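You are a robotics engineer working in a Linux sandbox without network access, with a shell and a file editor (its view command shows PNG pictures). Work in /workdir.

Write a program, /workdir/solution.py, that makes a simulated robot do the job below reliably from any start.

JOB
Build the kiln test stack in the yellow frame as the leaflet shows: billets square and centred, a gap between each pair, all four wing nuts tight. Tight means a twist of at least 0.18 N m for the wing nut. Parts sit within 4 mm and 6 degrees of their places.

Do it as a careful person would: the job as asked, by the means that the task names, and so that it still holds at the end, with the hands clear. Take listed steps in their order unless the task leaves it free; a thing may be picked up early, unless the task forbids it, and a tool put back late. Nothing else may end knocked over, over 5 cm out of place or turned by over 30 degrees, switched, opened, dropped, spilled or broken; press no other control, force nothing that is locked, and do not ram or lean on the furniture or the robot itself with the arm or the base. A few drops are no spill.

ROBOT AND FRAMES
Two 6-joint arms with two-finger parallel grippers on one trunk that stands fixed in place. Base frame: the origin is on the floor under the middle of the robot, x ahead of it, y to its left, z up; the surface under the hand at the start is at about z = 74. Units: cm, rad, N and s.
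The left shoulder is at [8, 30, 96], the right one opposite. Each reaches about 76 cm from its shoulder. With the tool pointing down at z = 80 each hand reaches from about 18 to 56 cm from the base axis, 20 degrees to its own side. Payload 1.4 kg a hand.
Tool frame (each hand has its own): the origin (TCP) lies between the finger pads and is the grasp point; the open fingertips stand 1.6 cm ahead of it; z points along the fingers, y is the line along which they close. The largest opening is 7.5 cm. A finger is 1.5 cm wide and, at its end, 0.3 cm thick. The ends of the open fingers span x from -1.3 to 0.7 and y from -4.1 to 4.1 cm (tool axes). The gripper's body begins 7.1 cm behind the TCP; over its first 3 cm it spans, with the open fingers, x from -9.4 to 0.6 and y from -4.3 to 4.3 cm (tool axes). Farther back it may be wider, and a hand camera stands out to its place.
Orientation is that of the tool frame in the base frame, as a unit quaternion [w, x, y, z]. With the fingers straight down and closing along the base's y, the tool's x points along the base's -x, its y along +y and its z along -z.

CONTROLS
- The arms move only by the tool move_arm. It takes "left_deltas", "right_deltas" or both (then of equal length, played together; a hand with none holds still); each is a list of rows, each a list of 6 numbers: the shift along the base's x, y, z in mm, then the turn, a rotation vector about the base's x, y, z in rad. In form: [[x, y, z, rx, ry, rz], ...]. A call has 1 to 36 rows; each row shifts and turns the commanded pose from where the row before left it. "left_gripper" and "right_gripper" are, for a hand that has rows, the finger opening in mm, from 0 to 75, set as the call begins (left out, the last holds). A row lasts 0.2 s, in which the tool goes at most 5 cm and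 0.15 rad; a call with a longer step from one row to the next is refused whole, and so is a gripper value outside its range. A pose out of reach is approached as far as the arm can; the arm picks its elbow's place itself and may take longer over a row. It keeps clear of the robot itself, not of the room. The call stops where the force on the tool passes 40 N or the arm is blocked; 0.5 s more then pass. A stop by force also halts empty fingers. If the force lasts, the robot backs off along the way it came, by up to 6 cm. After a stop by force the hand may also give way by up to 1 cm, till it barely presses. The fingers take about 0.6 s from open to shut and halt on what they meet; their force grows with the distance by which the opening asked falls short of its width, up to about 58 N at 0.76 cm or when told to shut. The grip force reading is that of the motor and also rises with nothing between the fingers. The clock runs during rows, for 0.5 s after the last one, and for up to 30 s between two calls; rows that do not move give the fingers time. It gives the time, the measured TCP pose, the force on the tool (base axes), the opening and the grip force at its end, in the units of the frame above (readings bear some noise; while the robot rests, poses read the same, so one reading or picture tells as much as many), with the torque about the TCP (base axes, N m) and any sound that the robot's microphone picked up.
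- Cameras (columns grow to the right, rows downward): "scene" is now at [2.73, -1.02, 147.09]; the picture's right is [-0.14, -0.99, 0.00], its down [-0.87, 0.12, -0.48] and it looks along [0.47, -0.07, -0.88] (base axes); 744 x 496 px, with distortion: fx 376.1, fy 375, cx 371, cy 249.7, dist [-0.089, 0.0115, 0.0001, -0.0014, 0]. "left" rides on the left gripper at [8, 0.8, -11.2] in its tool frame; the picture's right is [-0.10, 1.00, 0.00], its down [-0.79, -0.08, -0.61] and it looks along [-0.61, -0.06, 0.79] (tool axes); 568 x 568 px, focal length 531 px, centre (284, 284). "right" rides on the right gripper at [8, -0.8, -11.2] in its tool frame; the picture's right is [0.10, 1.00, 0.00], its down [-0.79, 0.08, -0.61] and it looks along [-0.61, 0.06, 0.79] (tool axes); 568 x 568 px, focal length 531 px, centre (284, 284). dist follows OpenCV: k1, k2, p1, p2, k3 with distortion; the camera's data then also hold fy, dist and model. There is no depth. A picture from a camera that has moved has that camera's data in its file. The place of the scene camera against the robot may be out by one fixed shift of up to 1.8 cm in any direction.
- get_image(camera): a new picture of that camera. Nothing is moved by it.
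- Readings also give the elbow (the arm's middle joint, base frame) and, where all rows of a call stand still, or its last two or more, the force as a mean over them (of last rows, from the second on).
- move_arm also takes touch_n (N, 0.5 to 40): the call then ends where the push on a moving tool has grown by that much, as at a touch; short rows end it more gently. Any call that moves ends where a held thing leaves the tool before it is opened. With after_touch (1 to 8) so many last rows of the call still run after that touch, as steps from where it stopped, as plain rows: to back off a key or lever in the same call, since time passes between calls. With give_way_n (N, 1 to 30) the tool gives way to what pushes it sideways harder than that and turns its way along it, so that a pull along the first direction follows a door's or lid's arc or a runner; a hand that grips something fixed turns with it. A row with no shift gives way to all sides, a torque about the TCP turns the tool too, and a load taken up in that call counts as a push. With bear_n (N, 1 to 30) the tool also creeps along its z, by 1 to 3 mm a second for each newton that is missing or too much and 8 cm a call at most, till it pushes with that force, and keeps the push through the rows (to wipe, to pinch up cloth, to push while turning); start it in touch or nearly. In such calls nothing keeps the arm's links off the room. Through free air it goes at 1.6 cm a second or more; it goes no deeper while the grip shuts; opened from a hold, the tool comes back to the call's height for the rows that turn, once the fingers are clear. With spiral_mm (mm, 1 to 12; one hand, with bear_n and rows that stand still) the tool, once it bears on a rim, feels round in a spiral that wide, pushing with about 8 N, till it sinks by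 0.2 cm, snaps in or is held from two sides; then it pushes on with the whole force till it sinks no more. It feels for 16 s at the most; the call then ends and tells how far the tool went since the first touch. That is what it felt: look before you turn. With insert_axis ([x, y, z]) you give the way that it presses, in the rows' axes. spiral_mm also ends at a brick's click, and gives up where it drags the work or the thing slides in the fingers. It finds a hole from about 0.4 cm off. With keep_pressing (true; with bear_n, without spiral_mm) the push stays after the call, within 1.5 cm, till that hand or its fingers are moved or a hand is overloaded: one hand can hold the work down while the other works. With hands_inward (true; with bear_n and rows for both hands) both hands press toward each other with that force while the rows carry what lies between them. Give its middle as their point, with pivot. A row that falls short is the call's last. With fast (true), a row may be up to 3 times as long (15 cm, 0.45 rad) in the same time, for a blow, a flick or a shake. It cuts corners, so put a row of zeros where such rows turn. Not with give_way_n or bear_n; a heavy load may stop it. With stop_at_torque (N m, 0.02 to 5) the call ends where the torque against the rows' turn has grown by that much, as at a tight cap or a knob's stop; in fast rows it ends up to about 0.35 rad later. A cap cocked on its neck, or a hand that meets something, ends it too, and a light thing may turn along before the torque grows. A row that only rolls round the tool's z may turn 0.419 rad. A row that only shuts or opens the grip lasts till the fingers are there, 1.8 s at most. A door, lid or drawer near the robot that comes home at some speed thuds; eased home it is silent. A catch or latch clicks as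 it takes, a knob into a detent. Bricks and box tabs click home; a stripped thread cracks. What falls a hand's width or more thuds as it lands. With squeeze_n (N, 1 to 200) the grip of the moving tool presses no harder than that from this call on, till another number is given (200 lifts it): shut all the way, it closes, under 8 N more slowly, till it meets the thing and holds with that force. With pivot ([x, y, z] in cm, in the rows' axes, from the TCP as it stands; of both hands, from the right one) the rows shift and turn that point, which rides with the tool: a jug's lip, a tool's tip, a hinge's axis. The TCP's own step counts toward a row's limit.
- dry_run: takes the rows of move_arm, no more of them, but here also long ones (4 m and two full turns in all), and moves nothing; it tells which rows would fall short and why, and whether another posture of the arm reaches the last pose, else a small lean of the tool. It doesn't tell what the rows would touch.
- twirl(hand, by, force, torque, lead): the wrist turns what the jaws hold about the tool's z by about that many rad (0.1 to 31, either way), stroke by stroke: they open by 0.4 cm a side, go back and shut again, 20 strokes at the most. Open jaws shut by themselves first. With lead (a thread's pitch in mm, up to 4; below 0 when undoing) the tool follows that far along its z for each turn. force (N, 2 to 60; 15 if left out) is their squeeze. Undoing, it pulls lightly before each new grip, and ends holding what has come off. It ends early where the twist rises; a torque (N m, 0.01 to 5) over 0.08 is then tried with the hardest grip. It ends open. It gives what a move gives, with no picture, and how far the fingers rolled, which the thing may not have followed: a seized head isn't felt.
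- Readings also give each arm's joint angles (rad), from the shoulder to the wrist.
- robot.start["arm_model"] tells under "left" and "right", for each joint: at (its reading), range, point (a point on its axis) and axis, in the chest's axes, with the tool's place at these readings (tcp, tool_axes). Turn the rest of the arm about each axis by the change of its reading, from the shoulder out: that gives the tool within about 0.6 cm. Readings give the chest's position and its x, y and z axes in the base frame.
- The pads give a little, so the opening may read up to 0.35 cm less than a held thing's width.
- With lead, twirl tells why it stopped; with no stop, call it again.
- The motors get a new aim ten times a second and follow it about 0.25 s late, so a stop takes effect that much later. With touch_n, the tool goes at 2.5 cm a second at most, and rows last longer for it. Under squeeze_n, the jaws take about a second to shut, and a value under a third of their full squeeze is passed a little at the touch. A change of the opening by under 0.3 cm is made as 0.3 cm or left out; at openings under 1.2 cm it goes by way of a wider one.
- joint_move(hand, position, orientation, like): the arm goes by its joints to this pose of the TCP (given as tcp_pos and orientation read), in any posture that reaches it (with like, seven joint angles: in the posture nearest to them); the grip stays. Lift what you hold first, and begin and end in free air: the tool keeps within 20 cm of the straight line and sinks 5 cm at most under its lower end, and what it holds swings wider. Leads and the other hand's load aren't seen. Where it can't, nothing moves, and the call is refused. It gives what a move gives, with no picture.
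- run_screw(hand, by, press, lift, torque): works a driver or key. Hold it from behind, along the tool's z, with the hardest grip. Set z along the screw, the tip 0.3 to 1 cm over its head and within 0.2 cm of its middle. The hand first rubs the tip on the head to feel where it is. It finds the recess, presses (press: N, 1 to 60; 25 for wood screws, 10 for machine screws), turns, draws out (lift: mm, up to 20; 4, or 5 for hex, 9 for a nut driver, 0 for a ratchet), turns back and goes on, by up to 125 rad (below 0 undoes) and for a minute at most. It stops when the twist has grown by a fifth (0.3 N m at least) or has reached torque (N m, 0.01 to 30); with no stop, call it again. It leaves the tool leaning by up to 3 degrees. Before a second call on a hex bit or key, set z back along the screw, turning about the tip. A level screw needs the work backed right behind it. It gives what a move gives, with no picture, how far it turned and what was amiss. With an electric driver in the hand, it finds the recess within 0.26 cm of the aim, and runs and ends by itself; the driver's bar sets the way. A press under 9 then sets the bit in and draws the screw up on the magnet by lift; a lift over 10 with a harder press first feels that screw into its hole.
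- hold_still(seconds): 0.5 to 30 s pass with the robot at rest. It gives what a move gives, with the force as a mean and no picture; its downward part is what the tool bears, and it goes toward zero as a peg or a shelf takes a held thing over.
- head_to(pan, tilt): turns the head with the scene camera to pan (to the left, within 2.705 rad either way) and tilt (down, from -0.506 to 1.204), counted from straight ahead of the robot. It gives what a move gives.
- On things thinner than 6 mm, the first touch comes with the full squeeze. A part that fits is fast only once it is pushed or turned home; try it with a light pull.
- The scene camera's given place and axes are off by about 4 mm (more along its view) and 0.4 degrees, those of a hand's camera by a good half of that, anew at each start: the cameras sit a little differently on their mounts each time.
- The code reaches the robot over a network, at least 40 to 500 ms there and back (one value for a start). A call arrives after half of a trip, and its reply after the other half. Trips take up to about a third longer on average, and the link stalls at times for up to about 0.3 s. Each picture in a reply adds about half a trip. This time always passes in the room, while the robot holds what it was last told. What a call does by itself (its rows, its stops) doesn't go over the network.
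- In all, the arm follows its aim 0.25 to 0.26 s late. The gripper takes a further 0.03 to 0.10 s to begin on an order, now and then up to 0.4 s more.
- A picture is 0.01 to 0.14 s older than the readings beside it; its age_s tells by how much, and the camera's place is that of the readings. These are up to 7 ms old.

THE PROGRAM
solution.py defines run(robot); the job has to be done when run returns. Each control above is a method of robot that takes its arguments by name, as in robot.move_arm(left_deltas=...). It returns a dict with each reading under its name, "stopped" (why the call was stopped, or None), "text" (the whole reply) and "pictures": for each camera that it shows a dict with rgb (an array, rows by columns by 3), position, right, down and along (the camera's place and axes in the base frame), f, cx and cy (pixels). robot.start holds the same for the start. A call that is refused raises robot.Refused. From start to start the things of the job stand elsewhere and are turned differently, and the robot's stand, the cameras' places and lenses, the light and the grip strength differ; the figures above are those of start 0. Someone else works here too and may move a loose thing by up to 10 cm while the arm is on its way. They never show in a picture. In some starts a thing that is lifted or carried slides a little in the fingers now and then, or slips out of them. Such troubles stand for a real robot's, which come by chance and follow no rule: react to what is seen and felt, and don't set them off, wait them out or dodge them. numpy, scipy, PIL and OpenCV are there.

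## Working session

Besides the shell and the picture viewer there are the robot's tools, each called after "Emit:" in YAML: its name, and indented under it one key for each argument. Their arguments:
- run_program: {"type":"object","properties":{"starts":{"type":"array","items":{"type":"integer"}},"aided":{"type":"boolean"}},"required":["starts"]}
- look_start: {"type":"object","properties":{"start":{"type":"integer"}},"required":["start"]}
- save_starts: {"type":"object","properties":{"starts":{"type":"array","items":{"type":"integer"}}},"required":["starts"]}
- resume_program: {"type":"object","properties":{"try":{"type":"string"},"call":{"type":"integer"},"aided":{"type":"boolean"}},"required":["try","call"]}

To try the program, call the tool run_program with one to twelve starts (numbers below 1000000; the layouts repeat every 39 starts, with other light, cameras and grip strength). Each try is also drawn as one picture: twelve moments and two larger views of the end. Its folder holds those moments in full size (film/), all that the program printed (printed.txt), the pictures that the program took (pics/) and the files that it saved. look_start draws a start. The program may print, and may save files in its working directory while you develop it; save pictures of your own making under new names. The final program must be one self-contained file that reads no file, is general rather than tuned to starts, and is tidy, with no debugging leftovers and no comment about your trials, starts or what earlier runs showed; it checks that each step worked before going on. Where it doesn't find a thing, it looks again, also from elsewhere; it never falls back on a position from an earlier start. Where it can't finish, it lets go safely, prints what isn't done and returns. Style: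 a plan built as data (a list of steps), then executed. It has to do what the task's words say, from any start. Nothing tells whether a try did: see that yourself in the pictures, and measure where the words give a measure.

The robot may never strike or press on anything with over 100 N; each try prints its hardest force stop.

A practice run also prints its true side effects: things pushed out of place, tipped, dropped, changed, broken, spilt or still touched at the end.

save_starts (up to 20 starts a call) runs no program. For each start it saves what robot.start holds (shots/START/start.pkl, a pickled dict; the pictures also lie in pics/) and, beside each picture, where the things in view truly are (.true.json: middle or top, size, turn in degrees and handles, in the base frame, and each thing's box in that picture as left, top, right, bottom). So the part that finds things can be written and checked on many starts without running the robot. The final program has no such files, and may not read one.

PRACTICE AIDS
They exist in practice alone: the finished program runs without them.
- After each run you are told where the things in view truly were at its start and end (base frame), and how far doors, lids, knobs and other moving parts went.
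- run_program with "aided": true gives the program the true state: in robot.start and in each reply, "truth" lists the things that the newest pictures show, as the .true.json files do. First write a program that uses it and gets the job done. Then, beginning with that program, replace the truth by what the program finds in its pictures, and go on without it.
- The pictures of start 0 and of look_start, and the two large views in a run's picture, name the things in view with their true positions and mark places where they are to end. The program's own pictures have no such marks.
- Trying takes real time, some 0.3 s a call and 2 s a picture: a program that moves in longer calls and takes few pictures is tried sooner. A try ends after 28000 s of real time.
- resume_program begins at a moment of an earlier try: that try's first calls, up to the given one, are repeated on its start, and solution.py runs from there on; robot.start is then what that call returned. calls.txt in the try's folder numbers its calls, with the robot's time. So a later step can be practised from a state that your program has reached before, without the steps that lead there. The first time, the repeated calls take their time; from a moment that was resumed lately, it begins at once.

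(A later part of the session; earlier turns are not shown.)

```bash
cd /workdir; cat src/e_arm.py src/f_room.py
```

```text
# ---------------------------------------------------------------- the arms

JOINTS = [0, 1, 3, 4, 5, 6]
FRICTION = np.array([4, 11, 7, 5.5, 6.5, 5]) * 1e-3   # how far each moving joint trails its aim
JERK = 0.0015                                          # how far off its aim a moved joint sticks
JOINT_SETS = np.array(list(itertools.product((0, 1), repeat=6)))[1:]
PARKED = np.array([-1.5, 0.08, 1.75, 1.32, 1.57, 0.0])
TIP = np.array([0.1, 0.0, 1.5])                        # middle of the fingers' ends, tool frame
STRAIGHT_ELBOW = 0.5
BALL = unit(np.array(list(itertools.product((-1.0, 0.0, 1.0), repeat=3))))

# What calibration finds out about an arm, with the spread expected beforehand.
ERRORS = {"offset": [0.035] * 6, "sag": [0.015] * 4, "play": [0.001],
          "base": [1.0, 1.0, 0.4, 0.01, 0.01, 0.012], "mount": [0.2, 0.15, 0.22, 0.004, 0.004, 0.004]}
ERROR_AT = dict(zip(ERRORS, np.split(np.arange(23), np.cumsum([len(v) for v in ERRORS.values()])[:-1])))
PLAY = 0.0027


@functools.lru_cache(64)
def hand_spheres(opening):
    """Spheres (x, y, z, radius) that cover the hand, in the tool frame."""
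    spheres = []
    finger = ((1.35, -0.35, 0.15), (0.7, -0.9, 0.2), (0.0, -1.5, 0.27), (-1.0, -2.4, 0.38), (-2.0, -3.3, 0.5),
              (-3.2, -5.0, 0.7), (-4.6, -8.7, 0.9), (-6.2, -8.4, 1.15))
    for side, (z, front, radius) in itertools.product((-1, 1), finger):
        back = 0.7 - radius
        for x in np.linspace(front, back, int((back - front) / (0.6 + 1.2 * radius)) + 2):
            spheres.append((x, side * (opening / 2 + radius + 0.03 * (1.5 - z)), z, radius))
    spheres += [(x, y, -7.9, 1.2) for x in np.linspace(-8.5, -0.4, 5) for y in np.linspace(-3.6, 3.6, 5)]
    spheres += [(-4.8, 0, z, 3.2) for z in (-10.5, -13.5, -16.5)] + [(-8.5, 0, -10, 2.0), (-8.5, 0, -16.5, 3.6)]
    spheres += [(x, 0, -11.6, 0.9) for x in np.arange(-1.0, 6.0, 1.2)] + [(7.6, y, -12, 1.9) for y in (-0.5, 0.5)]
    return np.array(spheres)


def hand_outlines(opening):
    """Corner points of the convex pieces of the hand that its own camera sees."""
    pieces = [[(0.65, 0, 1.5), (0.65, 0.27, 1.5), (-0.47, 0, 1.5), (-1.73, 0, 0.05), (0.65, 0.72, -0.95)],
              [(-1.73, 0, 0.05), (0.65, 0.72, -0.95), (-3.94, 0.15, -2.42), (-7, 0.25, -4), (0.8, 2.3, -5.9),
               (0.9, 2.35, -6.6), (0.7, 2.35, -8), (0.7, 0.4, -8), (-7, 0.3, -8)]]
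    outlines = [(np.array(piece) + Y * opening / 2) * (1, side, 1) for piece in pieces for side in (-1, 1)]
    rack = [(x, y - opening / 2, z) for x in (-1, 0.8) for y in (-2.3, 3.7) for z in (-6.35, -8)]
    rail = [(x, y, z) for x in (-1, 0.8) for y in (-4.6, 4.6) for z in (-7.35, -9)]
    return outlines + [np.array(rack), np.array(rail)]


class Arm:
    """One arm: its kinematics, what is known of their errors, and its moves."""

    def __init__(self, robot, side):
        self.robot, self.side, self.sign = robot, side, 1 if side == "left" else -1
        start = robot.start
        model = start["arm_model"][side]
        chest = pose(start["chest position"], Rotation.from_matrix(np.array(start["chest axes"]).T).as_matrix())
        self.zero = np.array(model["at"])[JOINTS]
        self.limits = np.array(model["range"])[JOINTS] + (0.05, -0.05)
        self.limits[2, 0] = STRAIGHT_ELBOW
        self.points = carry(chest, np.array(model["point"])[JOINTS])
        self.axes = unit(np.array(model["axis"])[JOINTS] @ chest[:3, :3].T)
        self.home = chest @ pose(model["tcp"], Rotation.from_matrix(np.array(model["tool_axes"]).T).as_matrix())
        self.screws = np.zeros((6, 4, 4))
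        for screw, axis, point in zip(self.screws, self.axes, self.points):
            screw[:3, :3], screw[:3, 3] = cross_matrix(axis), np.cross(point, axis)
        self.errors = np.zeros(23)
        self.doubt = np.diag(np.concatenate(list(ERRORS.values())) ** 2)
        self.slack, self.play = np.zeros(6), 0.0
        self.held, self.grip = None, None
        self.local = pose()
        self.looks = 0
        self.q = None
        self.read(start)
        self.mount = inverse(self.nominal(self.q)) @ View(start["pictures"][side]).T

    # ---- kinematics

    def links(self, Q):
        angle = (np.asarray(Q) - self.zero)[..., None, None]
        steps = np.eye(4) + np.sin(angle) * self.screws + (1 - np.cos(angle)) * (self.screws @ self.screws)
        for i in range(1, 6):
            steps[..., i, :, :] = steps[..., i - 1, :, :] @ steps[..., i, :, :]
        return steps

    def nominal(self, Q):
        return self.links(Q)[..., 5, :, :] @ self.home

    def skeleton(self, Q):
        """The tool pose, and a point and the axis of each joint."""
        links = self.links(Q)
        points = np.einsum("...ijk,ik->...ij", links[..., :3, :3], self.points) + links[..., :3, 3]
        return links[..., 5, :, :] @ self.home, points, np.einsum("...ijk,ik->...ij", links[..., :3, :3], self.axes)

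    def jacobian(self, Q):
        T, points, axes = self.skeleton(Q)
        return np.concatenate([np.cross(axes, T[..., None, :3, 3] - points), axes], -1).swapaxes(-1, -2)

    def tool(self, Q=None, errors=None):
        """The true tool pose at these motor angles, by the calibration."""
        Q = self.q if Q is None else Q
        errors = self.errors if errors is None else errors
        T, points, axes = self.skeleton(Q)
        weight = T[..., :3, :] @ (-4.4, 0, -11, 1)
        load = (np.cross(weight[..., None, :] - points, -Z) * axes).sum(-1) / 30
        sag = np.r_[0, errors[ERROR_AT["sag"]], 0] * load
        play = np.r_[self.play * (PLAY + errors[ERROR_AT["play"]]), np.zeros(5)]
        about = pose(self.points[0])
        base = nudged(about, errors[ERROR_AT["base"]]) @ inverse(about)
        return self.local @ base @ self.nominal(Q + errors[ERROR_AT["offset"]] + sag - play)

    def camera(self, q=None, errors=None):
        errors = self.errors if errors is None else errors
        return self.tool(q, errors) @ nudged(self.mount, errors[ERROR_AT["mount"]])

    def solve(self, targets, seed=None):
        """Motor angles for true tool poses, and which of them are within reach."""
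        targets = np.asarray(targets)
        wanted = targets.reshape(-1, 4, 4)
        if seed is None:
            wrist = wanted[:, :3, :] @ (-4.4, 0, -17, 1) - self.points[0]
            bearing = np.arctan2(wrist[:, 1], wrist[:, 0])
            heading = np.arctan2(-wanted[:, 0, 1], wanted[:, 1, 1])
            Q = np.tile([0, 0.5, 1.4, 1.1, np.pi / 2, 0], (len(wanted), 1))
            Q[:, 0] = -self.sign * bearing
            Q[:, 5] = np.clip(self.sign * wrapped(heading - bearing), -2, 2)
        else:
            Q = np.broadcast_to(seed, (len(wanted), 6)).copy()
        scale = np.array([1, 1, 1, 20, 20, 20])
        miss, busy = np.zeros(len(Q)), np.arange(len(Q))
        for _ in range(25):
            T = self.tool(Q[busy])
            turns = Rotation.from_matrix(wanted[busy, :3, :3] @ T[:, :3, :3].swapaxes(1, 2)).as_rotvec()
            error = np.c_[wanted[busy, :3, 3] - T[:, :3, 3], turns] * scale
            miss[busy] = np.linalg.norm(error, axis=1)
            going = miss[busy] > 0.002
            busy, error = busy[going], error[going]
            if not len(busy):
                break
            J = self.jacobian(Q[busy]) * scale[:, None]
            step = np.linalg.solve(J.swapaxes(1, 2) @ J + 0.3 * np.eye(6), J.swapaxes(1, 2) @ error[..., None])[..., 0]
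            step /= np.maximum(np.abs(step).max(1, keepdims=True) / 0.4, 1)
            Q[busy] = np.clip(Q[busy] + step, *self.limits.T)
        return Q.reshape(*targets.shape[:-2], 6), (miss < 0.03).reshape(targets.shape[:-2])

    def spheres(self, Q, local, true=True):
        """Middles and radii of spheres given in the tool frame, and of some that cover the forearm."""
        T, points, _ = self.skeleton(Q)
        T = self.tool(Q) if true else T
        hand = local[:, :3] @ T[..., :3, :3].swapaxes(-1, -2) + T[..., None, :3, 3]
        share = np.linspace(0, 1, 6)[:, None]
        forearm = points[..., 2:3, :] * (1 - share) + points[..., 3:4, :] * share
        return np.concatenate([hand, forearm], -2), np.r_[local[:, 3], np.full(6, 4.5)]

    # ---- calibration

    def camera_jacobian(self, q=None):
        here = self.camera(q)
        return np.array([twist_between(here, self.camera(q, self.errors + 1e-4 * d)) for d in np.eye(23)]).T / 1e-4

    def learn(self, jacobian, prior, twist, covariance):
        """Kalman update from a fit that turned a prior into this twist and covariance."""
        gain = self.doubt @ jacobian.T @ np.linalg.inv(prior)
        self.errors = self.errors + gain @ twist
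        self.doubt = self.doubt - gain @ (prior - covariance) @ gain.T

    def look(self):
        view = View(self.robot.get_image(camera=self.side)["pictures"][self.side])
        self.local = pose()
        self.looks += 1
        view.T = self.camera()
        self.mask(view)
        return view

    def fit(self, view, things, free, screens, needed=0.6):
        """Fits the camera and the free things to a view, and learns from it if it fits well."""
        before = [(node, node.T) for node in (view, *free)]
        jacobian = self.camera_jacobian()
        prior = jacobian @ self.doubt @ jacobian.T + spread(0.04, 0.0012)
        fit = Fit([view], things, {view: prior, **free}, screens).search(3).refine()
        support, points = fit.support()
        twist = twist_between(before[0][1], view.T)
        surprise = twist @ np.linalg.solve(prior, twist)
        note("fit", self.side, [t.kind for t in things], support, points, surprise, twist)
        if support < needed or points < 25 or surprise > 80:
            for node, T in before:
                node.T = T
            return False
        self.local = pose()
        self.learn(jacobian, prior * max(1, surprise / 15), twist, fit.covariance[:6, :6])
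        self.local = view.T @ inverse(self.camera())
        return True

    def mask(self, view, margin=3):
        view.hidden[:] = 0
        for corners in hand_outlines(self.opening):
            view.paint(view.hidden, carry(self.tool(), corners))
        view.hidden = cv2.dilate(view.hidden, np.ones((2 * margin + 1,) * 2, np.uint8))
        view.edge_maps.clear()

    def hide_in(self, view):
        """Marks what this arm hides from the scene camera."""
        middles, radii = self.spheres(self.q, hand_spheres(self.opening))
        points = self.skeleton(self.q)[1]
        links = [(a + (b - a) * share, 4.2) for a, b in zip(points, points[1:5]) for share in np.linspace(0, 1, 9)]
        for middle, radius in [*zip(middles[:-6], radii + 0.5), *links]:
            view.paint(view.hidden, middle + radius * BALL)

    def find_fingertips(self, view):
        """Learns how the camera sits on the hand from where it shows the fingertips."""
        at = ERROR_AT["mount"]
        view.hidden[:] = 0
        view.edge_maps.clear()
        view.T = before = nudged(self.mount, self.errors[at])
        prior = self.doubt[np.ix_(at, at)] + spread(0.03, 0.001)
        fit = Fit([view], [Thing("fingers", pose(), Fingertips(self.opening))], {view: prior}).search(3).refine()
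        found = fit.support()[0] > 0.8
        if found:
            self.learn(np.eye(23)[at], prior, twist_between(before, view.T), fit.covariance)
        view.T = self.camera()
        self.mask(view)
        return found

    # ---- moving

    def read(self, reply):
        """Takes the joint angles from a reply, sharpened by its finer tool position."""
        w, x, y, z = reply[self.side + "_orientation"]
        tool = pose(reply[self.side + "_tcp_pos"], Rotation.from_quat([x, y, z, w]).as_matrix())
        q = np.array(reply[self.side + "_joint angles"])[JOINTS]
        scale = np.array([1 / 0.008] * 3 + [1 / 0.0007] * 3)
        rows = np.vstack([self.jacobian(q) * scale[:, None], np.eye(6) / 0.0005])
        q = q + np.linalg.lstsq(rows, np.r_[twist_between(self.nominal(q), tool) * scale, np.zeros(6)], rcond=None)[0]
        if self.q is not None:
            self.play = float(np.clip(self.play + (q[0] - self.q[0]) / PLAY, -1, 1))
        self.q, self.reply = q, reply
        self.opening = reply[self.side + "_width"]
        self.force = np.array(reply[self.side + "_force"])
        if self.held:
            self.held.T = self.tool() @ self.grip

    def send(self, aims, opening=None, **options):
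        """Plays motor aims as rows of the commanded tool pose. Tells whether all of them ran."""
        poses = self.nominal(np.vstack([self.q + self.slack, aims]))
        rows = []
        for a, b in zip(poses, poses[1:]):
            twist = twist_between(a, b)
            parts = int(max(norm(twist[:3]) / 4.8, norm(twist[3:]) / 0.145)) + 1
            rows += [(twist * (10, 10, 10, 1, 1, 1) / parts).tolist()] * parts
        if opening is not None:
            options[self.side + "_gripper"] = float(np.clip(10 * opening, 0, 75))
        for i in range(0, len(rows), 36):
            reply = self.robot.move_arm(**{self.side + "_deltas": rows[i:i + 36]}, **options)
            self.read(reply)
            if reply["stopped"] or "out of reach" in reply["text"]:
                return False
        return True

    def follow(self, path, touching=False, wait=0, **options):
        """Follows motor angles, each joint's aim leading by what friction holds it back.

        In touch with something, the lead that the push takes is kept in mind too."""
        path = np.atleast_2d(path)
        start, slack, aims = self.q, self.slack, []
        way, since = np.zeros(6), start.copy()
        for q in path:
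            moving = np.abs(q - since) > 0.0008
            way = np.where(moving, np.sign(q - since), way)
            if not aims and len(path) > 1:
                first = np.sign(path[:4][-1] - start) * (np.abs(path[:4][-1] - start) > 0.002)
                aims.append(start + np.where(first != 0, 0.8 * first * FRICTION, slack))
            since = np.where(moving, q, since)
            aims.append(q + np.where(way != 0, way * FRICTION, slack))
        done = self.send([start + slack] * wait + aims, **options)
        lead = aims[-1] - self.q
        if not done:
            self.slack = way * FRICTION
        elif touching:
            self.slack = lead
        else:
            followed = (way != 0) & (np.abs(self.q - start) > 0.0015)
            lead = np.clip(lead, -1.4 * FRICTION, 1.4 * FRICTION)
            self.slack = np.where(followed, (lead + way * FRICTION) / 2, np.clip(lead, -FRICTION, FRICTION))
        return done

    def glide(self, corners, speed=4.0, **options):
        """Goes through motor angles in straight joint moves, easing out and in."""
        corners = np.vstack([self.q, corners])
        self.local = pose()
        path = []
        for a, b in zip(corners, corners[1:]):
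            T = self.nominal(a + (b - a) * np.linspace(0, 1, 5)[:, None])
            twists = np.array([twist_between(u, v) for u, v in zip(T, T[1:])])
            length = max(np.linalg.norm(twists[:, :3], axis=1).sum(), 30 * np.linalg.norm(twists[:, 3:], axis=1).sum())
            path.append(a + (b - a) * eased(length, speed)[:, None])
        return self.follow(np.vstack(path), **options)

    def line(self, target, speed=1.5, **options):
        """Moves the tool straight to a true pose, as far as that is within reach."""
        here = self.tool()
        twist = twist_between(here, target)
        shares = eased(max(norm(twist[:3]), 25 * norm(twist[3:])), speed)
        path, reached = self.solve([nudged(here, twist * share) for share in shares], self.q)
        path = path[np.logical_and.accumulate(reached)]
        return bool(len(path)) and self.follow(path, **options) and bool(reached.all())

    def settle(self, target, within=0.08, points=(TIP,), depth=1.0, tries=6):
        """Creeps till some points of the tool are where the target pose has them.

        The joints move in small jerks, so only those that are worth it are moved."""
        weights = np.array([1, 1, depth])
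        for attempt in range(tries + 1):
            here, J = self.tool(), self.jacobian(self.q)
            offsets = (carry(target, points) - carry(here, points)) * weights
            tilt = twist_between(here, target)[3:]
            miss = max(np.linalg.norm(offsets, axis=1).max(), 3 * norm(tilt))
            if miss < within or attempt == tries:
                break
            levers = carry(here, points) - here[:3, 3]
            rows = np.vstack([((J[:3].T + np.cross(J[3:].T, lever)) * weights).T for lever in levers] + [3 * J[3:]])
            error = np.r_[offsets.ravel(), 3 * tilt]
            steps = [np.linalg.lstsq(np.vstack([rows * chosen, np.eye(6)]), np.r_[error, np.zeros(6)], rcond=None)[0] for chosen in JOINT_SETS]
            costs = [norm(error - rows @ step) ** 2 + norm(rows * chosen * JERK) ** 2 for step, chosen in zip(steps, JOINT_SETS)]
            self.follow(self.q + steps[int(np.argmin(costs))])
        note("settle", attempt, miss)
        return miss

    def set_fingers(self, opening, squeeze=200):
        self.send([self.q + self.slack], opening, squeeze_n=squeeze)

    def hold(self, thing):
        self.held, self.grip = thing, inverse(self.tool()) @ thing.T


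def eased(length, speed):
    """Shares of a way, row by row, that start and end slowly."""
    count = int(1.5 * length / speed) + (3 if length > 0.5 else 1)
    share = np.arange(1, count + 1) / count
    return share * share * (3 - 2 * share)


# ---------------------------------------------------------------- keeping clear

class Trouble(Exception):
    """A step went wrong in a way that another attempt may mend."""


def check(condition, complaint):
    if not condition:
        raise Trouble(complaint)


def obstacle(kind, low, high, T=None):
    return Thing(kind, pose() if T is None else T, Shape(boxes=[(low, high)]))


PLATFORM = (-9, -44, 80), (14.2, 44, 89.6)
# The robot's platform and mast, with the distance that its controller keeps from them.
BODY = Thing("body", pose(), Shape(boxes=[((-11, -45.5, 76), (17, 45.5, 89.6)), ((-9, -8, 80), (7, 8, 160))]))


def part_spheres(thing):
    """Spheres that fill a part, in its own frame."""
    if thing.kind == "nut":
        return np.array([(0, 0, 0.7, 0.9), (-1.4, 0, 1.5, 0.7), (1.4, 0, 1.5, 0.7)])
    half = thing.shape.boxes[0, 1]
    radius = half[2]
    across = np.linspace(-1, 1, 3 if half[1] > 2 else 2) * (half[1] - radius)
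    return np.array([(x, y, 0, radius) for x in np.linspace(-1, 1, 15) * (half[0] - 0.7 * radius) for y in across])


def clearance(middles, radii, things, table=True):
    """The least gap between each set of spheres and the things."""
    gap = (middles[..., 2] - radii - TABLE).min(-1) if table else np.full(middles.shape[:-2], 10.0)
    low, high = middles.reshape(-1, 3).min(0) - 8, middles.reshape(-1, 3).max(0) + 8
    for thing in things:
        solids = thing.shape.solids
        corners = carry(thing.T, list(itertools.product(*zip(solids[:, 0].min(0), solids[:, 1].max(0)))))
        if (corners.max(0) > low).all() and (corners.min(0) < high).all():
            reach = radii[:, None] + 3
            near = ((middles > corners.min(0) - reach) & (middles < corners.max(0) + reach)).all(-1)
            gaps = np.full(near.shape, 3.0)
            gaps[near] = thing.distance(middles[near]) - np.broadcast_to(radii, near.shape)[near]
            gap = np.minimum(gap, gaps.min(-1))
    return np.minimum(gap, 3.0)


def arm_clearance(arm, Q, things, opening=None, load=None, table=True):
    """The least gap of the arm at each posture; load is a part and its pose in the tool."""
    local = hand_spheres(arm.opening if opening is None else opening)
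    if load:
        spheres = part_spheres(load[0])
        local = np.vstack([local, np.c_[carry(load[1], spheres[:, :3]), spheres[:, 3]]])
    body_gap = clearance(*arm.spheres(Q, local, true=False), [BODY], table=False)
    return np.minimum(clearance(*arm.spheres(Q, local), things, table), 3 * body_gap)


def route(arm, goal, things, margin=1.8, opening=None):
    """Postures through which the arm gets to the goal clear of all things, or None."""
    load = (arm.held, arm.grip) if arm.held else None

    def gaps(Q):
        return arm_clearance(arm, Q, things, opening, load)

    ends = np.array([arm.q, goal])
    end_gaps, end_places = gaps(ends), arm.tool(ends)[:, :3, 3]

    def free(a, b):
        Q = a + (b - a) * np.linspace(0, 1, int(np.abs(b - a).max() / 0.03) + 3)[:, None]
        travel = np.linalg.norm(arm.tool(Q)[:, None, :3, 3] - end_places, axis=2)
        needed = np.minimum(margin, (end_gaps - 0.15 + 0.15 * travel).min(1))
        return all((gaps(Q[i::3]) >= needed[i::3]).all() for i in (1, 2, 0))

    if free(*ends):
        return [goal]
    random = np.random.default_rng(0)
    share = random.uniform(-0.1, 1.1, (500, 1))
    stops = ends[0] + (ends[1] - ends[0]) * np.clip(share + random.normal(0, 0.15, (500, 6)), 0, 1)
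    stops += random.normal((0, -0.6, 0, -0.5, 0, 0), (0.6, 0.7, 0.8, 0.7, 0.3, 0.6), (500, 6)) * random.uniform(0.1, 0.7, (500, 1))
    lifted, reached = arm.solve([raised(T, up) for T in arm.tool(ends) for up in (3, 6, 10, 14)], np.repeat(ends, 4, 0))
    stops = np.clip(np.vstack([stops, lifted[reached]]), *arm.limits.T)
    T = arm.tool(stops)
    stops = stops[(T[:, 2, 2] < -0.45) & (T[:, 2, 3] < 108) & (gaps(stops) > margin)]

    def length(a, b):
        return np.linalg.norm((a - b) * (1, 1, 0.8, 0.6, 0.5, 0.4), axis=-1)

    stops = stops[np.argsort(length(stops, ends[0]) + length(stops, ends[1]))][:150]
    leaving, arriving = [], []
    for stop in stops:
        leaves, arrives = free(ends[0], stop), free(stop, goal)
        if leaves and arrives:
            return [stop, goal]
        pairs = [(stop, other) for other in arriving[:4]] if leaves else [(other, stop) for other in leaving[:4]] if arrives else []
        for a, b in pairs:
            if free(a, b):
                return [a, b, goal]
        if leaves or arrives:
            (leaving if leaves else arriving).append(stop)
    return None
```

```bash
cd /workdir; cat src/g_scene.py src/h_parts.py
```

```text
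# ---------------------------------------------------------------- the room

COUNTS = {"red": 2, "green": 2, "blue": 2, "sticker": 4, "bar": 2}


class Room:
    """What is known of the things, kept up to date from the cameras. The frame is the datum."""

    def __init__(self, robot):
        self.robot = robot
        self.arms = [Arm(robot, side) for side in ("left", "right")]
        self.frame = self.leaflet = self.table = None
        self.parts, self.tried = [], []
        self.scene_error = np.zeros(6)
        self.head = robot.start["head pan, tilt"]

    def things(self, *but):
        known = [self.frame, self.leaflet, *self.parts]
        return [thing for thing in known if thing and thing not in but]

    def loose(self, kind):
        return [part for part in self.parts if part.kind == kind and not part.placed]

    # ---- moving among the things

    def go(self, arm, goal, opening=None):
        """Takes an arm to a posture by a free way, with the other one parked."""
        for other in self.arms:
            if other is not arm:
                self.park(other)
        self.travel(arm, goal, opening)

    def travel(self, arm, goal, opening=None):
        widest = max(arm.opening, opening or 0)
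        for margin in (1.8, 0.9, 0.4):
            way = route(arm, goal, self.things(arm.held), margin, widest)
            if way:
                return check(arm.glide(way, opening=opening), "the arm was stopped on its way")
        raise Trouble("no free way for the arm")

    def park(self, arm):
        if np.abs(arm.q - PARKED).max() > 0.1:
            self.travel(arm, PARKED)

    # ---- the scene camera

    def scene(self):
        """A view from the head, its pose put right by the frame."""
        view = View(self.robot.get_image(camera="scene")["pictures"]["scene"])
        given = view.T
        view.T = nudged(given, self.scene_error)
        for arm in self.arms:
            arm.hide_in(view)
        view.paint(view.hidden, np.array(list(itertools.product(*np.linspace(*PLATFORM, 9).T[:2], [PLATFORM[1][2]]))))
        if self.frame:
            frame, free = self.frame, {view: spread(0.3, 0.004)}
        else:
            _, x, y, yaw = candidates(view, "frame", TABLE + 1, (42, 0, 40), 1, np.arange(-0.8, 0.81, 0.1))[0]
            frame = Thing("frame", flat(x, y, TABLE, yaw))
            free = {frame: sliding(frame, 1.5, 1.5, 0.08), view: spread((0, 0, 0.8), 0.007)}
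        fit = Fit([view], [frame], free, self.parts, spacing=3).search().refine()
        note("scene", fit.support())
        if fit.support()[0] > 0.5:
            self.frame, self.scene_error = frame, twist_between(given, view.T)
        else:
            view.T = nudged(given, self.scene_error)
        return view

    def survey(self):
        """Finds all loose parts anew, turning the head where some don't show."""
        for arm in self.arms:
            self.park(arm)
        self.parts = [part for part in self.parts if part.placed]
        pan, tilt = self.head
        spots = []
        for turned in (0, 0.45, -0.45):
            if turned:
                self.robot.head_to(pan=pan + turned, tilt=tilt)
            view = self.scene()
            if self.frame:
                spots += self.search_view(view)
                if len(self.parts) >= sum(COUNTS.values()) and len(self.nuts_at(spots)) + len(self.parts) >= sum(COUNTS.values()) + 4:
                    break
        if turned:
            self.robot.head_to(pan=pan, tilt=tilt)
        check(self.frame, "the frame isn't in sight")
        self.parts += self.nuts_at(spots)
        note("survey", [(p.kind, p.T[:2, 3].round(1), round(np.degrees(yaw_of(p.T)))) for p in self.parts if not p.placed])

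    def search_view(self, view):
        self.leaflet = self.leaflet or find_leaflet(view, self.frame)
        self.table = self.table or TablePlan(view, self.things())
        area = (*self.frame.T[:2, 3] + (10, 0), 70)
        for kind, count in COUNTS.items():
            missing = count - sum(part.kind == kind for part in self.parts)
            if missing:
                self.parts += find_long_parts(view, kind, missing, self.things(), area, self.table)
        return TablePlan(view, self.things()).spots()

    def nuts_at(self, spots):
        nuts = []
        wanted = 4 - sum(part.kind == "nut" for part in self.parts)
        for score, place in sorted(spots, key=lambda spot: -spot[0]):
            apart = all(thing.distance(place) > 0.6 for thing in self.things() + nuts)
            if score > 1.3 and apart and len(nuts) < wanted:
                nuts.append(Thing("nut", flat(*place[:2], TABLE), NUT_ANY_WAY))
        return nuts

    # ---- the hand cameras

    def calibrate(self, arm, count=6):
        """Looks at the frame from the postures that tell most about the arm's errors."""
        random = np.random.default_rng(1)
        tools = []
        for yaw, pitch, roll, z, dx, dy in random.uniform((-0.6, -0.2, -0.3, 97, -4, -4), (1.9, 0.55, 0.3, 101, 4, 4), (300, 6)):
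            R = turn(-Z * arm.sign * yaw) @ turn(-Y * pitch) @ turn(X * roll) @ DOWN
            eye, sight = R @ arm.mount[:3, 3], R @ (-0.42, 0, 0.9)
            aim = self.frame.T[:3, 3] + (dx, dy, 4)
            tools.append(pose(aim + sight * (z + eye[2] - aim[2]) / sight[2] - eye, R))
        Q, reached = arm.solve(tools)
        Q = Q[reached & (arm_clearance(arm, Q, self.things()) > 2.9) & (arm.tool(Q)[:, 0, 3] > 20)][:40]
        jacobians = [arm.camera_jacobian(q) for q in Q]
        good = 0
        for _ in range(2 * count):
            gains = [np.linalg.slogdet(J @ arm.doubt @ J.T + spread(0.08, 0.003))[1] for J in jacobians]
            best = int(np.argmax(gains - 0.8 * np.linalg.norm(Q - arm.q, axis=1) - 9 * (np.abs(Q - arm.q).max(1) < 0.1)))
            self.go(arm, Q[best], (4.0, 7.5, 1.5)[good % 3])
            view = arm.look()
            if arm.looks <= 3:
                arm.find_fingertips(view)
            good += arm.fit(view, [self.frame], {}, self.parts)
            if good == count:
                return
        raise Trouble("the %s hand's camera doesn't make out the frame" % arm.side)

    def look(self, arm):
        """A view from the hand, its pose put right by the frame where that shows."""
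        view = arm.look()
        if len(Edges(view, self.frame, self.parts).points) > 80:
            arm.fit(view, [self.frame], {}, self.parts)
        if arm.held:
            arm.held.T = arm.tool() @ arm.grip
        return view

    def find_again(self, arm, part):
        """Measures a part that rests on a level support. Tells whether it is about where it was."""
        view = self.look(arm)
        found = arm.fit(view, [part], {part: sliding(part, 0.8, 0.5, 0.04)}, self.things(), 0.55)
        note("found", part.kind, found, part.T[:3, 3], np.degrees(yaw_of(part.T)), view=view, things=[self.frame, part])
        return found

    def see_held(self, arm):
        """Measures how the held part sits in the fingers."""
        view, part = self.look(arm), arm.held
        expected = part.T
        axes = np.kron(np.eye(2), expected[:3, :3])
        for shift, angle in ((0.3, 0.04), (1.0, 0.2)):
            part.T = expected
            prior = axes @ spread((shift, 0.06, 0.6 * shift), (0.02, angle, 0.015)) @ axes.T
            fit = Fit([view], [part], {part: prior}, self.things(), spacing=6).search(3).refine()
            note("held", part.kind, fit.support(), axes.T @ twist_between(expected, part.T), view=view, things=[self.frame, part])
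            if fit.support()[0] > 0.6:
                return arm.hold(part)
        part.T = expected
        raise Trouble("the %s doesn't show in the fingers" % part.kind)


# ---------------------------------------------------------------- billets, stickers and bars

HOVER = 4.5
HALF_TURN = flat(0, 0, 0, np.pi)


def is_strip(part):
    return part.kind in ("sticker", "bar")


def width_of(part):
    return 2 * part.shape.boxes[0, 1, 1]


def grips_of(part):
    """Tool poses in a part's frame with the hand facing along its x, and what each costs."""
    grips, costs = [], []
    for pitch, back, lift in itertools.product((-0.15, 0, 0.15, 0.3, 0.42, 0.54, 0.66),
                                               (-3, -1.5, 0, 1.2, 2.2, 3.3, 4.4, 5.5, 7, 8.6), (0.3, 0.8)):
        low = -HEIGHT[part.kind] / 2 + lift + (0 if is_strip(part) else 0.1 * HEIGHT[part.kind])
        R = turn(-Y * pitch) @ DOWN
        grips.append(pose((-back - 0.8 * np.sin(pitch), 0, low + TIP[2] * np.cos(pitch) + 0.6 * abs(np.sin(pitch))), R))
        x, _, z = carry(inverse(grips[-1]), (-ROD_X - 0.2 if is_strip(part) else -9.6, 0, HEIGHT[part.kind] / 2))
        blind_end = (8 - x) / (11.2 + z) < 0.21
        costs.append(0.06 * back ** 2 + 3 * (pitch - 0.2) ** 2 + 2.5 * (lift - 0.3) + 3 * blind_end)
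    return np.array(grips), np.array(costs)


def bearing_of(arm, T):
    return np.arctan2(*(T[:3, 3] - arm.points[0])[1::-1])


def tightness(arm, Q):
    """A cost for postures near the ends of the joints' ranges."""
    room = np.minimum(Q - arm.limits[:, 0], arm.limits[:, 1] - Q)
    return (10 * np.maximum(0.2 - room, 0)).sum(-1)


def access(room, arm, part, tools, rise, openings, spare=0.0):
    """For tool poses at a part: the cost of coming down to each from above, and the best opening."""
    heights = np.linspace(0, rise, max(3, int(rise / 2.5) + 1))
    Q, reached = arm.solve([[raised(T, height) for height in heights] for T in tools])
    reached = reached.all(1) & (Q[..., 2] > STRAIGHT_ELBOW + spare).all(1)
    costs = np.full((len(openings), len(tools)), np.inf)
    if reached.any():
        for i, opening in enumerate(openings):
            gap = arm_clearance(arm, Q[reached], room.things(part), opening, table=False).min(1)
            cost = tightness(arm, Q[reached]).max(1) + 4 * np.maximum(0.5 - gap, 0) + 0.5 * i
            costs[i, reached] = np.where(gap > -0.05, cost, np.inf)
    return costs.min(0), np.array(openings)[costs.argmin(0)]


def pick_options(room, arm, part):
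    """For each grip its cost at the part, the opening, and the way round that the part is taken."""
    grips, _ = grips_of(part)
    openings = width_of(part) + np.array([1.7, 1.1, 0.7])
    options = [access(room, arm, part, part.T @ way @ grips, HOVER, openings, 0.12) for way in (pose(), HALF_TURN)]
    costs, openings = np.array(options).swapaxes(0, 1)
    way = costs.argmin(0)
    crossing = 0.1 * max(0, arm.sign * (room.frame.T[1, 3] - part.T[1, 3]))
    return costs.min(0) + crossing, openings[way, np.arange(len(grips))], way


def entry_height(room, part, goal):
    """How far above its goal a part is clear of the rods, or of what lies on the table."""
    if goal[2, 3] < TABLE + RAIL[2]:
        return HOVER
    return TABLE + ROD_TOP + HEIGHT[part.kind] / 2 - goal[2, 3] + 1.2


def place_options(room, arm, part, goal, grips):
    rise = entry_height(room, part, goal)
    costs = np.array([access(room, arm, part, goal @ way @ grips, rise, [width_of(part) + 0.8])[0] for way in (pose(), HALF_TURN)])
    return costs.min(0), costs.argmin(0)


class Move:
    """How one arm takes a part and lays it down at a goal."""

    def __init__(self, cost, arm, part, grip, opening, goal):
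        self.cost, self.arm, self.part, self.grip, self.opening, self.goal = cost, arm, part, grip, opening, goal


def plan_move(room, part, goal, picks, reach=5.6):
    """The best move of a part to a goal, or None; reach is how far from its middle it may be held."""
    grips, grip_costs = grips_of(part)
    moves = []
    for arm, (costs, openings, ways) in picks.items():
        usable = np.flatnonzero(np.isfinite(costs) & (np.abs(grips[:, 0, 3]) < reach + 0.6))
        if len(usable):
            place_costs, place_ways = place_options(room, arm, part, goal, grips[usable])
            total = (costs + grip_costs)[usable] + place_costs + 0.5 * (np.abs(arm.q - PARKED).max() < 0.1)
            i, best = total.argmin(), usable[total.argmin()]
            flip = HALF_TURN if ways[best] else pose()
            end = goal @ HALF_TURN if ways[best] != place_ways[i] else goal
            moves.append(Move(total[i], arm, part, flip @ grips[best], openings[best], end))
    return cheapest(moves)


def cheapest(plans):
    return min((plan for plan in plans if plan and np.isfinite(plan.cost)), key=lambda plan: plan.cost, default=None)


def all_picks(room, part):
    return {arm: pick_options(room, arm, part) for arm in room.arms}


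def pick(room, move):
    arm, part = move.arm, move.part
    room.go(arm, arm.solve(raised(part.T @ move.grip, HOVER))[0], move.opening)
    check(room.find_again(arm, part), "the %s isn't where it was" % part.kind)
    tool = part.T @ move.grip
    arm.line(raised(tool, HEIGHT[part.kind] + 0.3))
    arm.settle(raised(tool, HEIGHT[part.kind] + 0.3), 0.3 * (move.opening - width_of(part)), depth=0.3, tries=3)
    arm.line(tool)
    check(arm.tool()[2, 3] < tool[2, 3] + 0.7, "the fingers met something")
    arm.settle(tool, 0.17, tries=2)
    arm.set_fingers(0)
    note("closed", arm.opening, arm.force)
    check(abs(arm.opening - width_of(part)) < 0.5, "the fingers missed the %s" % part.kind)
    part.placed = False
    arm.hold(part)
    check(arm.line(raised(arm.tool(), HOVER - 1)), "the %s didn't come up" % part.kind)
    room.see_held(arm)


def tool_for(arm, goal):
    return goal @ inverse(arm.grip)


def ends_of(arm):
    """The holes of the held part, or like points on a billet, in the tool frame."""
    return carry(arm.grip, [(end * ROD_X, 0, -HEIGHT[arm.held.kind] / 2) for end in (-1, 1)])


def let_go(room, arm, rise):
    part, arm.held = arm.held, None
    arm.set_fingers(width_of(part) + 0.9)
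    arm.line(raised(arm.tool(), rise), 2.5)


def lay_down(room, arm, goal, within):
    part = arm.held
    rise = entry_height(room, part, goal)
    Q, reached = arm.solve(raised(tool_for(arm, goal), rise))
    check(reached, "the place is out of reach with this grip")
    room.go(arm, Q)
    room.see_held(arm)
    check(arm.line(raised(tool_for(arm, goal), 1.2), 2), "the %s met something" % part.kind)
    room.see_held(arm)
    arm.settle(raised(tool_for(arm, goal), 0.5), within, ends_of(arm), depth=0.3)
    arm.line(raised(tool_for(arm, goal), -0.05))
    note("down", twist_between(goal, part.T), arm.force)
    let_go(room, arm, min(rise, 6))
    part.T = goal


def dipped(arm, q, depth):
    """The posture that is lower by a turn of the shoulder alone."""
    return q - np.eye(6)[1] * depth / arm.jacobian(q)[2, 1]


def thread_on(room, arm, goal):
    """Lowers a sticker or bar over its two rods."""
    part = arm.held
    rise = entry_height(room, part, goal)
    entry = raised(goal, rise - 1.2)
    Q, reached = arm.solve(raised(tool_for(arm, goal), rise))
    check(reached, "the rods are out of reach with this grip")
    room.go(arm, Q)
    for attempt in range(5):
        for _ in range(3):
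            room.see_held(arm)
            above = arm.tool(dipped(arm, arm.solve(tool_for(arm, entry), arm.q)[0], -0.55))
            before = arm.q
            arm.settle(above, 0.07, ends_of(arm), depth=0.25)
            if np.abs(arm.q - before).max() < 0.01:
                break
        depth = part.T[2, 3] - entry[2, 3] + 0.8
        arm.follow([dipped(arm, arm.q, depth * share) for share in eased(depth, 0.3)], touching=True)
        note("dipped", twist_between(entry, part.T), arm.force)
        room.see_held(arm)
        heights = carry(arm.tool(), ends_of(arm))[:, 2] - TABLE - ROD_TOP
        note("heights", heights, twist_between(entry, part.T))
        if heights.max() < -0.2:
            break
        arm.line(raised(arm.tool(), 0.7 - heights.min()))
    else:
        raise Trouble("the %s's holes don't find the rods" % part.kind)
    arm.line(raised(tool_for(arm, goal), 0.1), 1.5)
    note("down", twist_between(goal, part.T), arm.force)
    check(part.T[2, 3] < goal[2, 3] + 1.0, "the %s sticks on the rods" % part.kind)
    let_go(room, arm, min(rise, 6))
    part.T = goal


def misplacement(part, goal):
    return norm(part.T[:3, 3] - goal[:3, 3]), abs(wrapped(yaw_of(part.T) - yaw_of(goal), np.pi))


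def stack_part(room, kind, goal):
    """Brings a part of this kind to its place in the stack."""
    for _ in range(8):
        parts = room.loose(kind)
        check(parts, "no loose %s is in sight" % kind)
        picks = {part: all_picks(room, part) for part in parts}
        move = cheapest([plan_move(room, part, goal, picks[part]) for part in parts])
        if not move:
            bring_nearer(room, picks, goal)
            continue
        note("move", kind, move.arm.side, move.cost, move.part.T[:2, 3], move.grip[:3, 3], np.arccos(-move.grip[2, 2]), move.opening)
        pick(room, move)
        if is_strip(move.part):
            thread_on(room, move.arm, move.goal)
        else:
            lay_down(room, move.arm, move.goal, 0.1)
        check(room.find_again(move.arm, move.part), "the %s isn't where it was laid" % kind)
        shift, angle = misplacement(move.part, goal)
        note("placed", kind, shift, np.degrees(angle))
        if shift < 0.27 and angle < 0.04:
            move.part.placed = True
            return
    raise Trouble("the %s can't be brought to its place" % kind)
```

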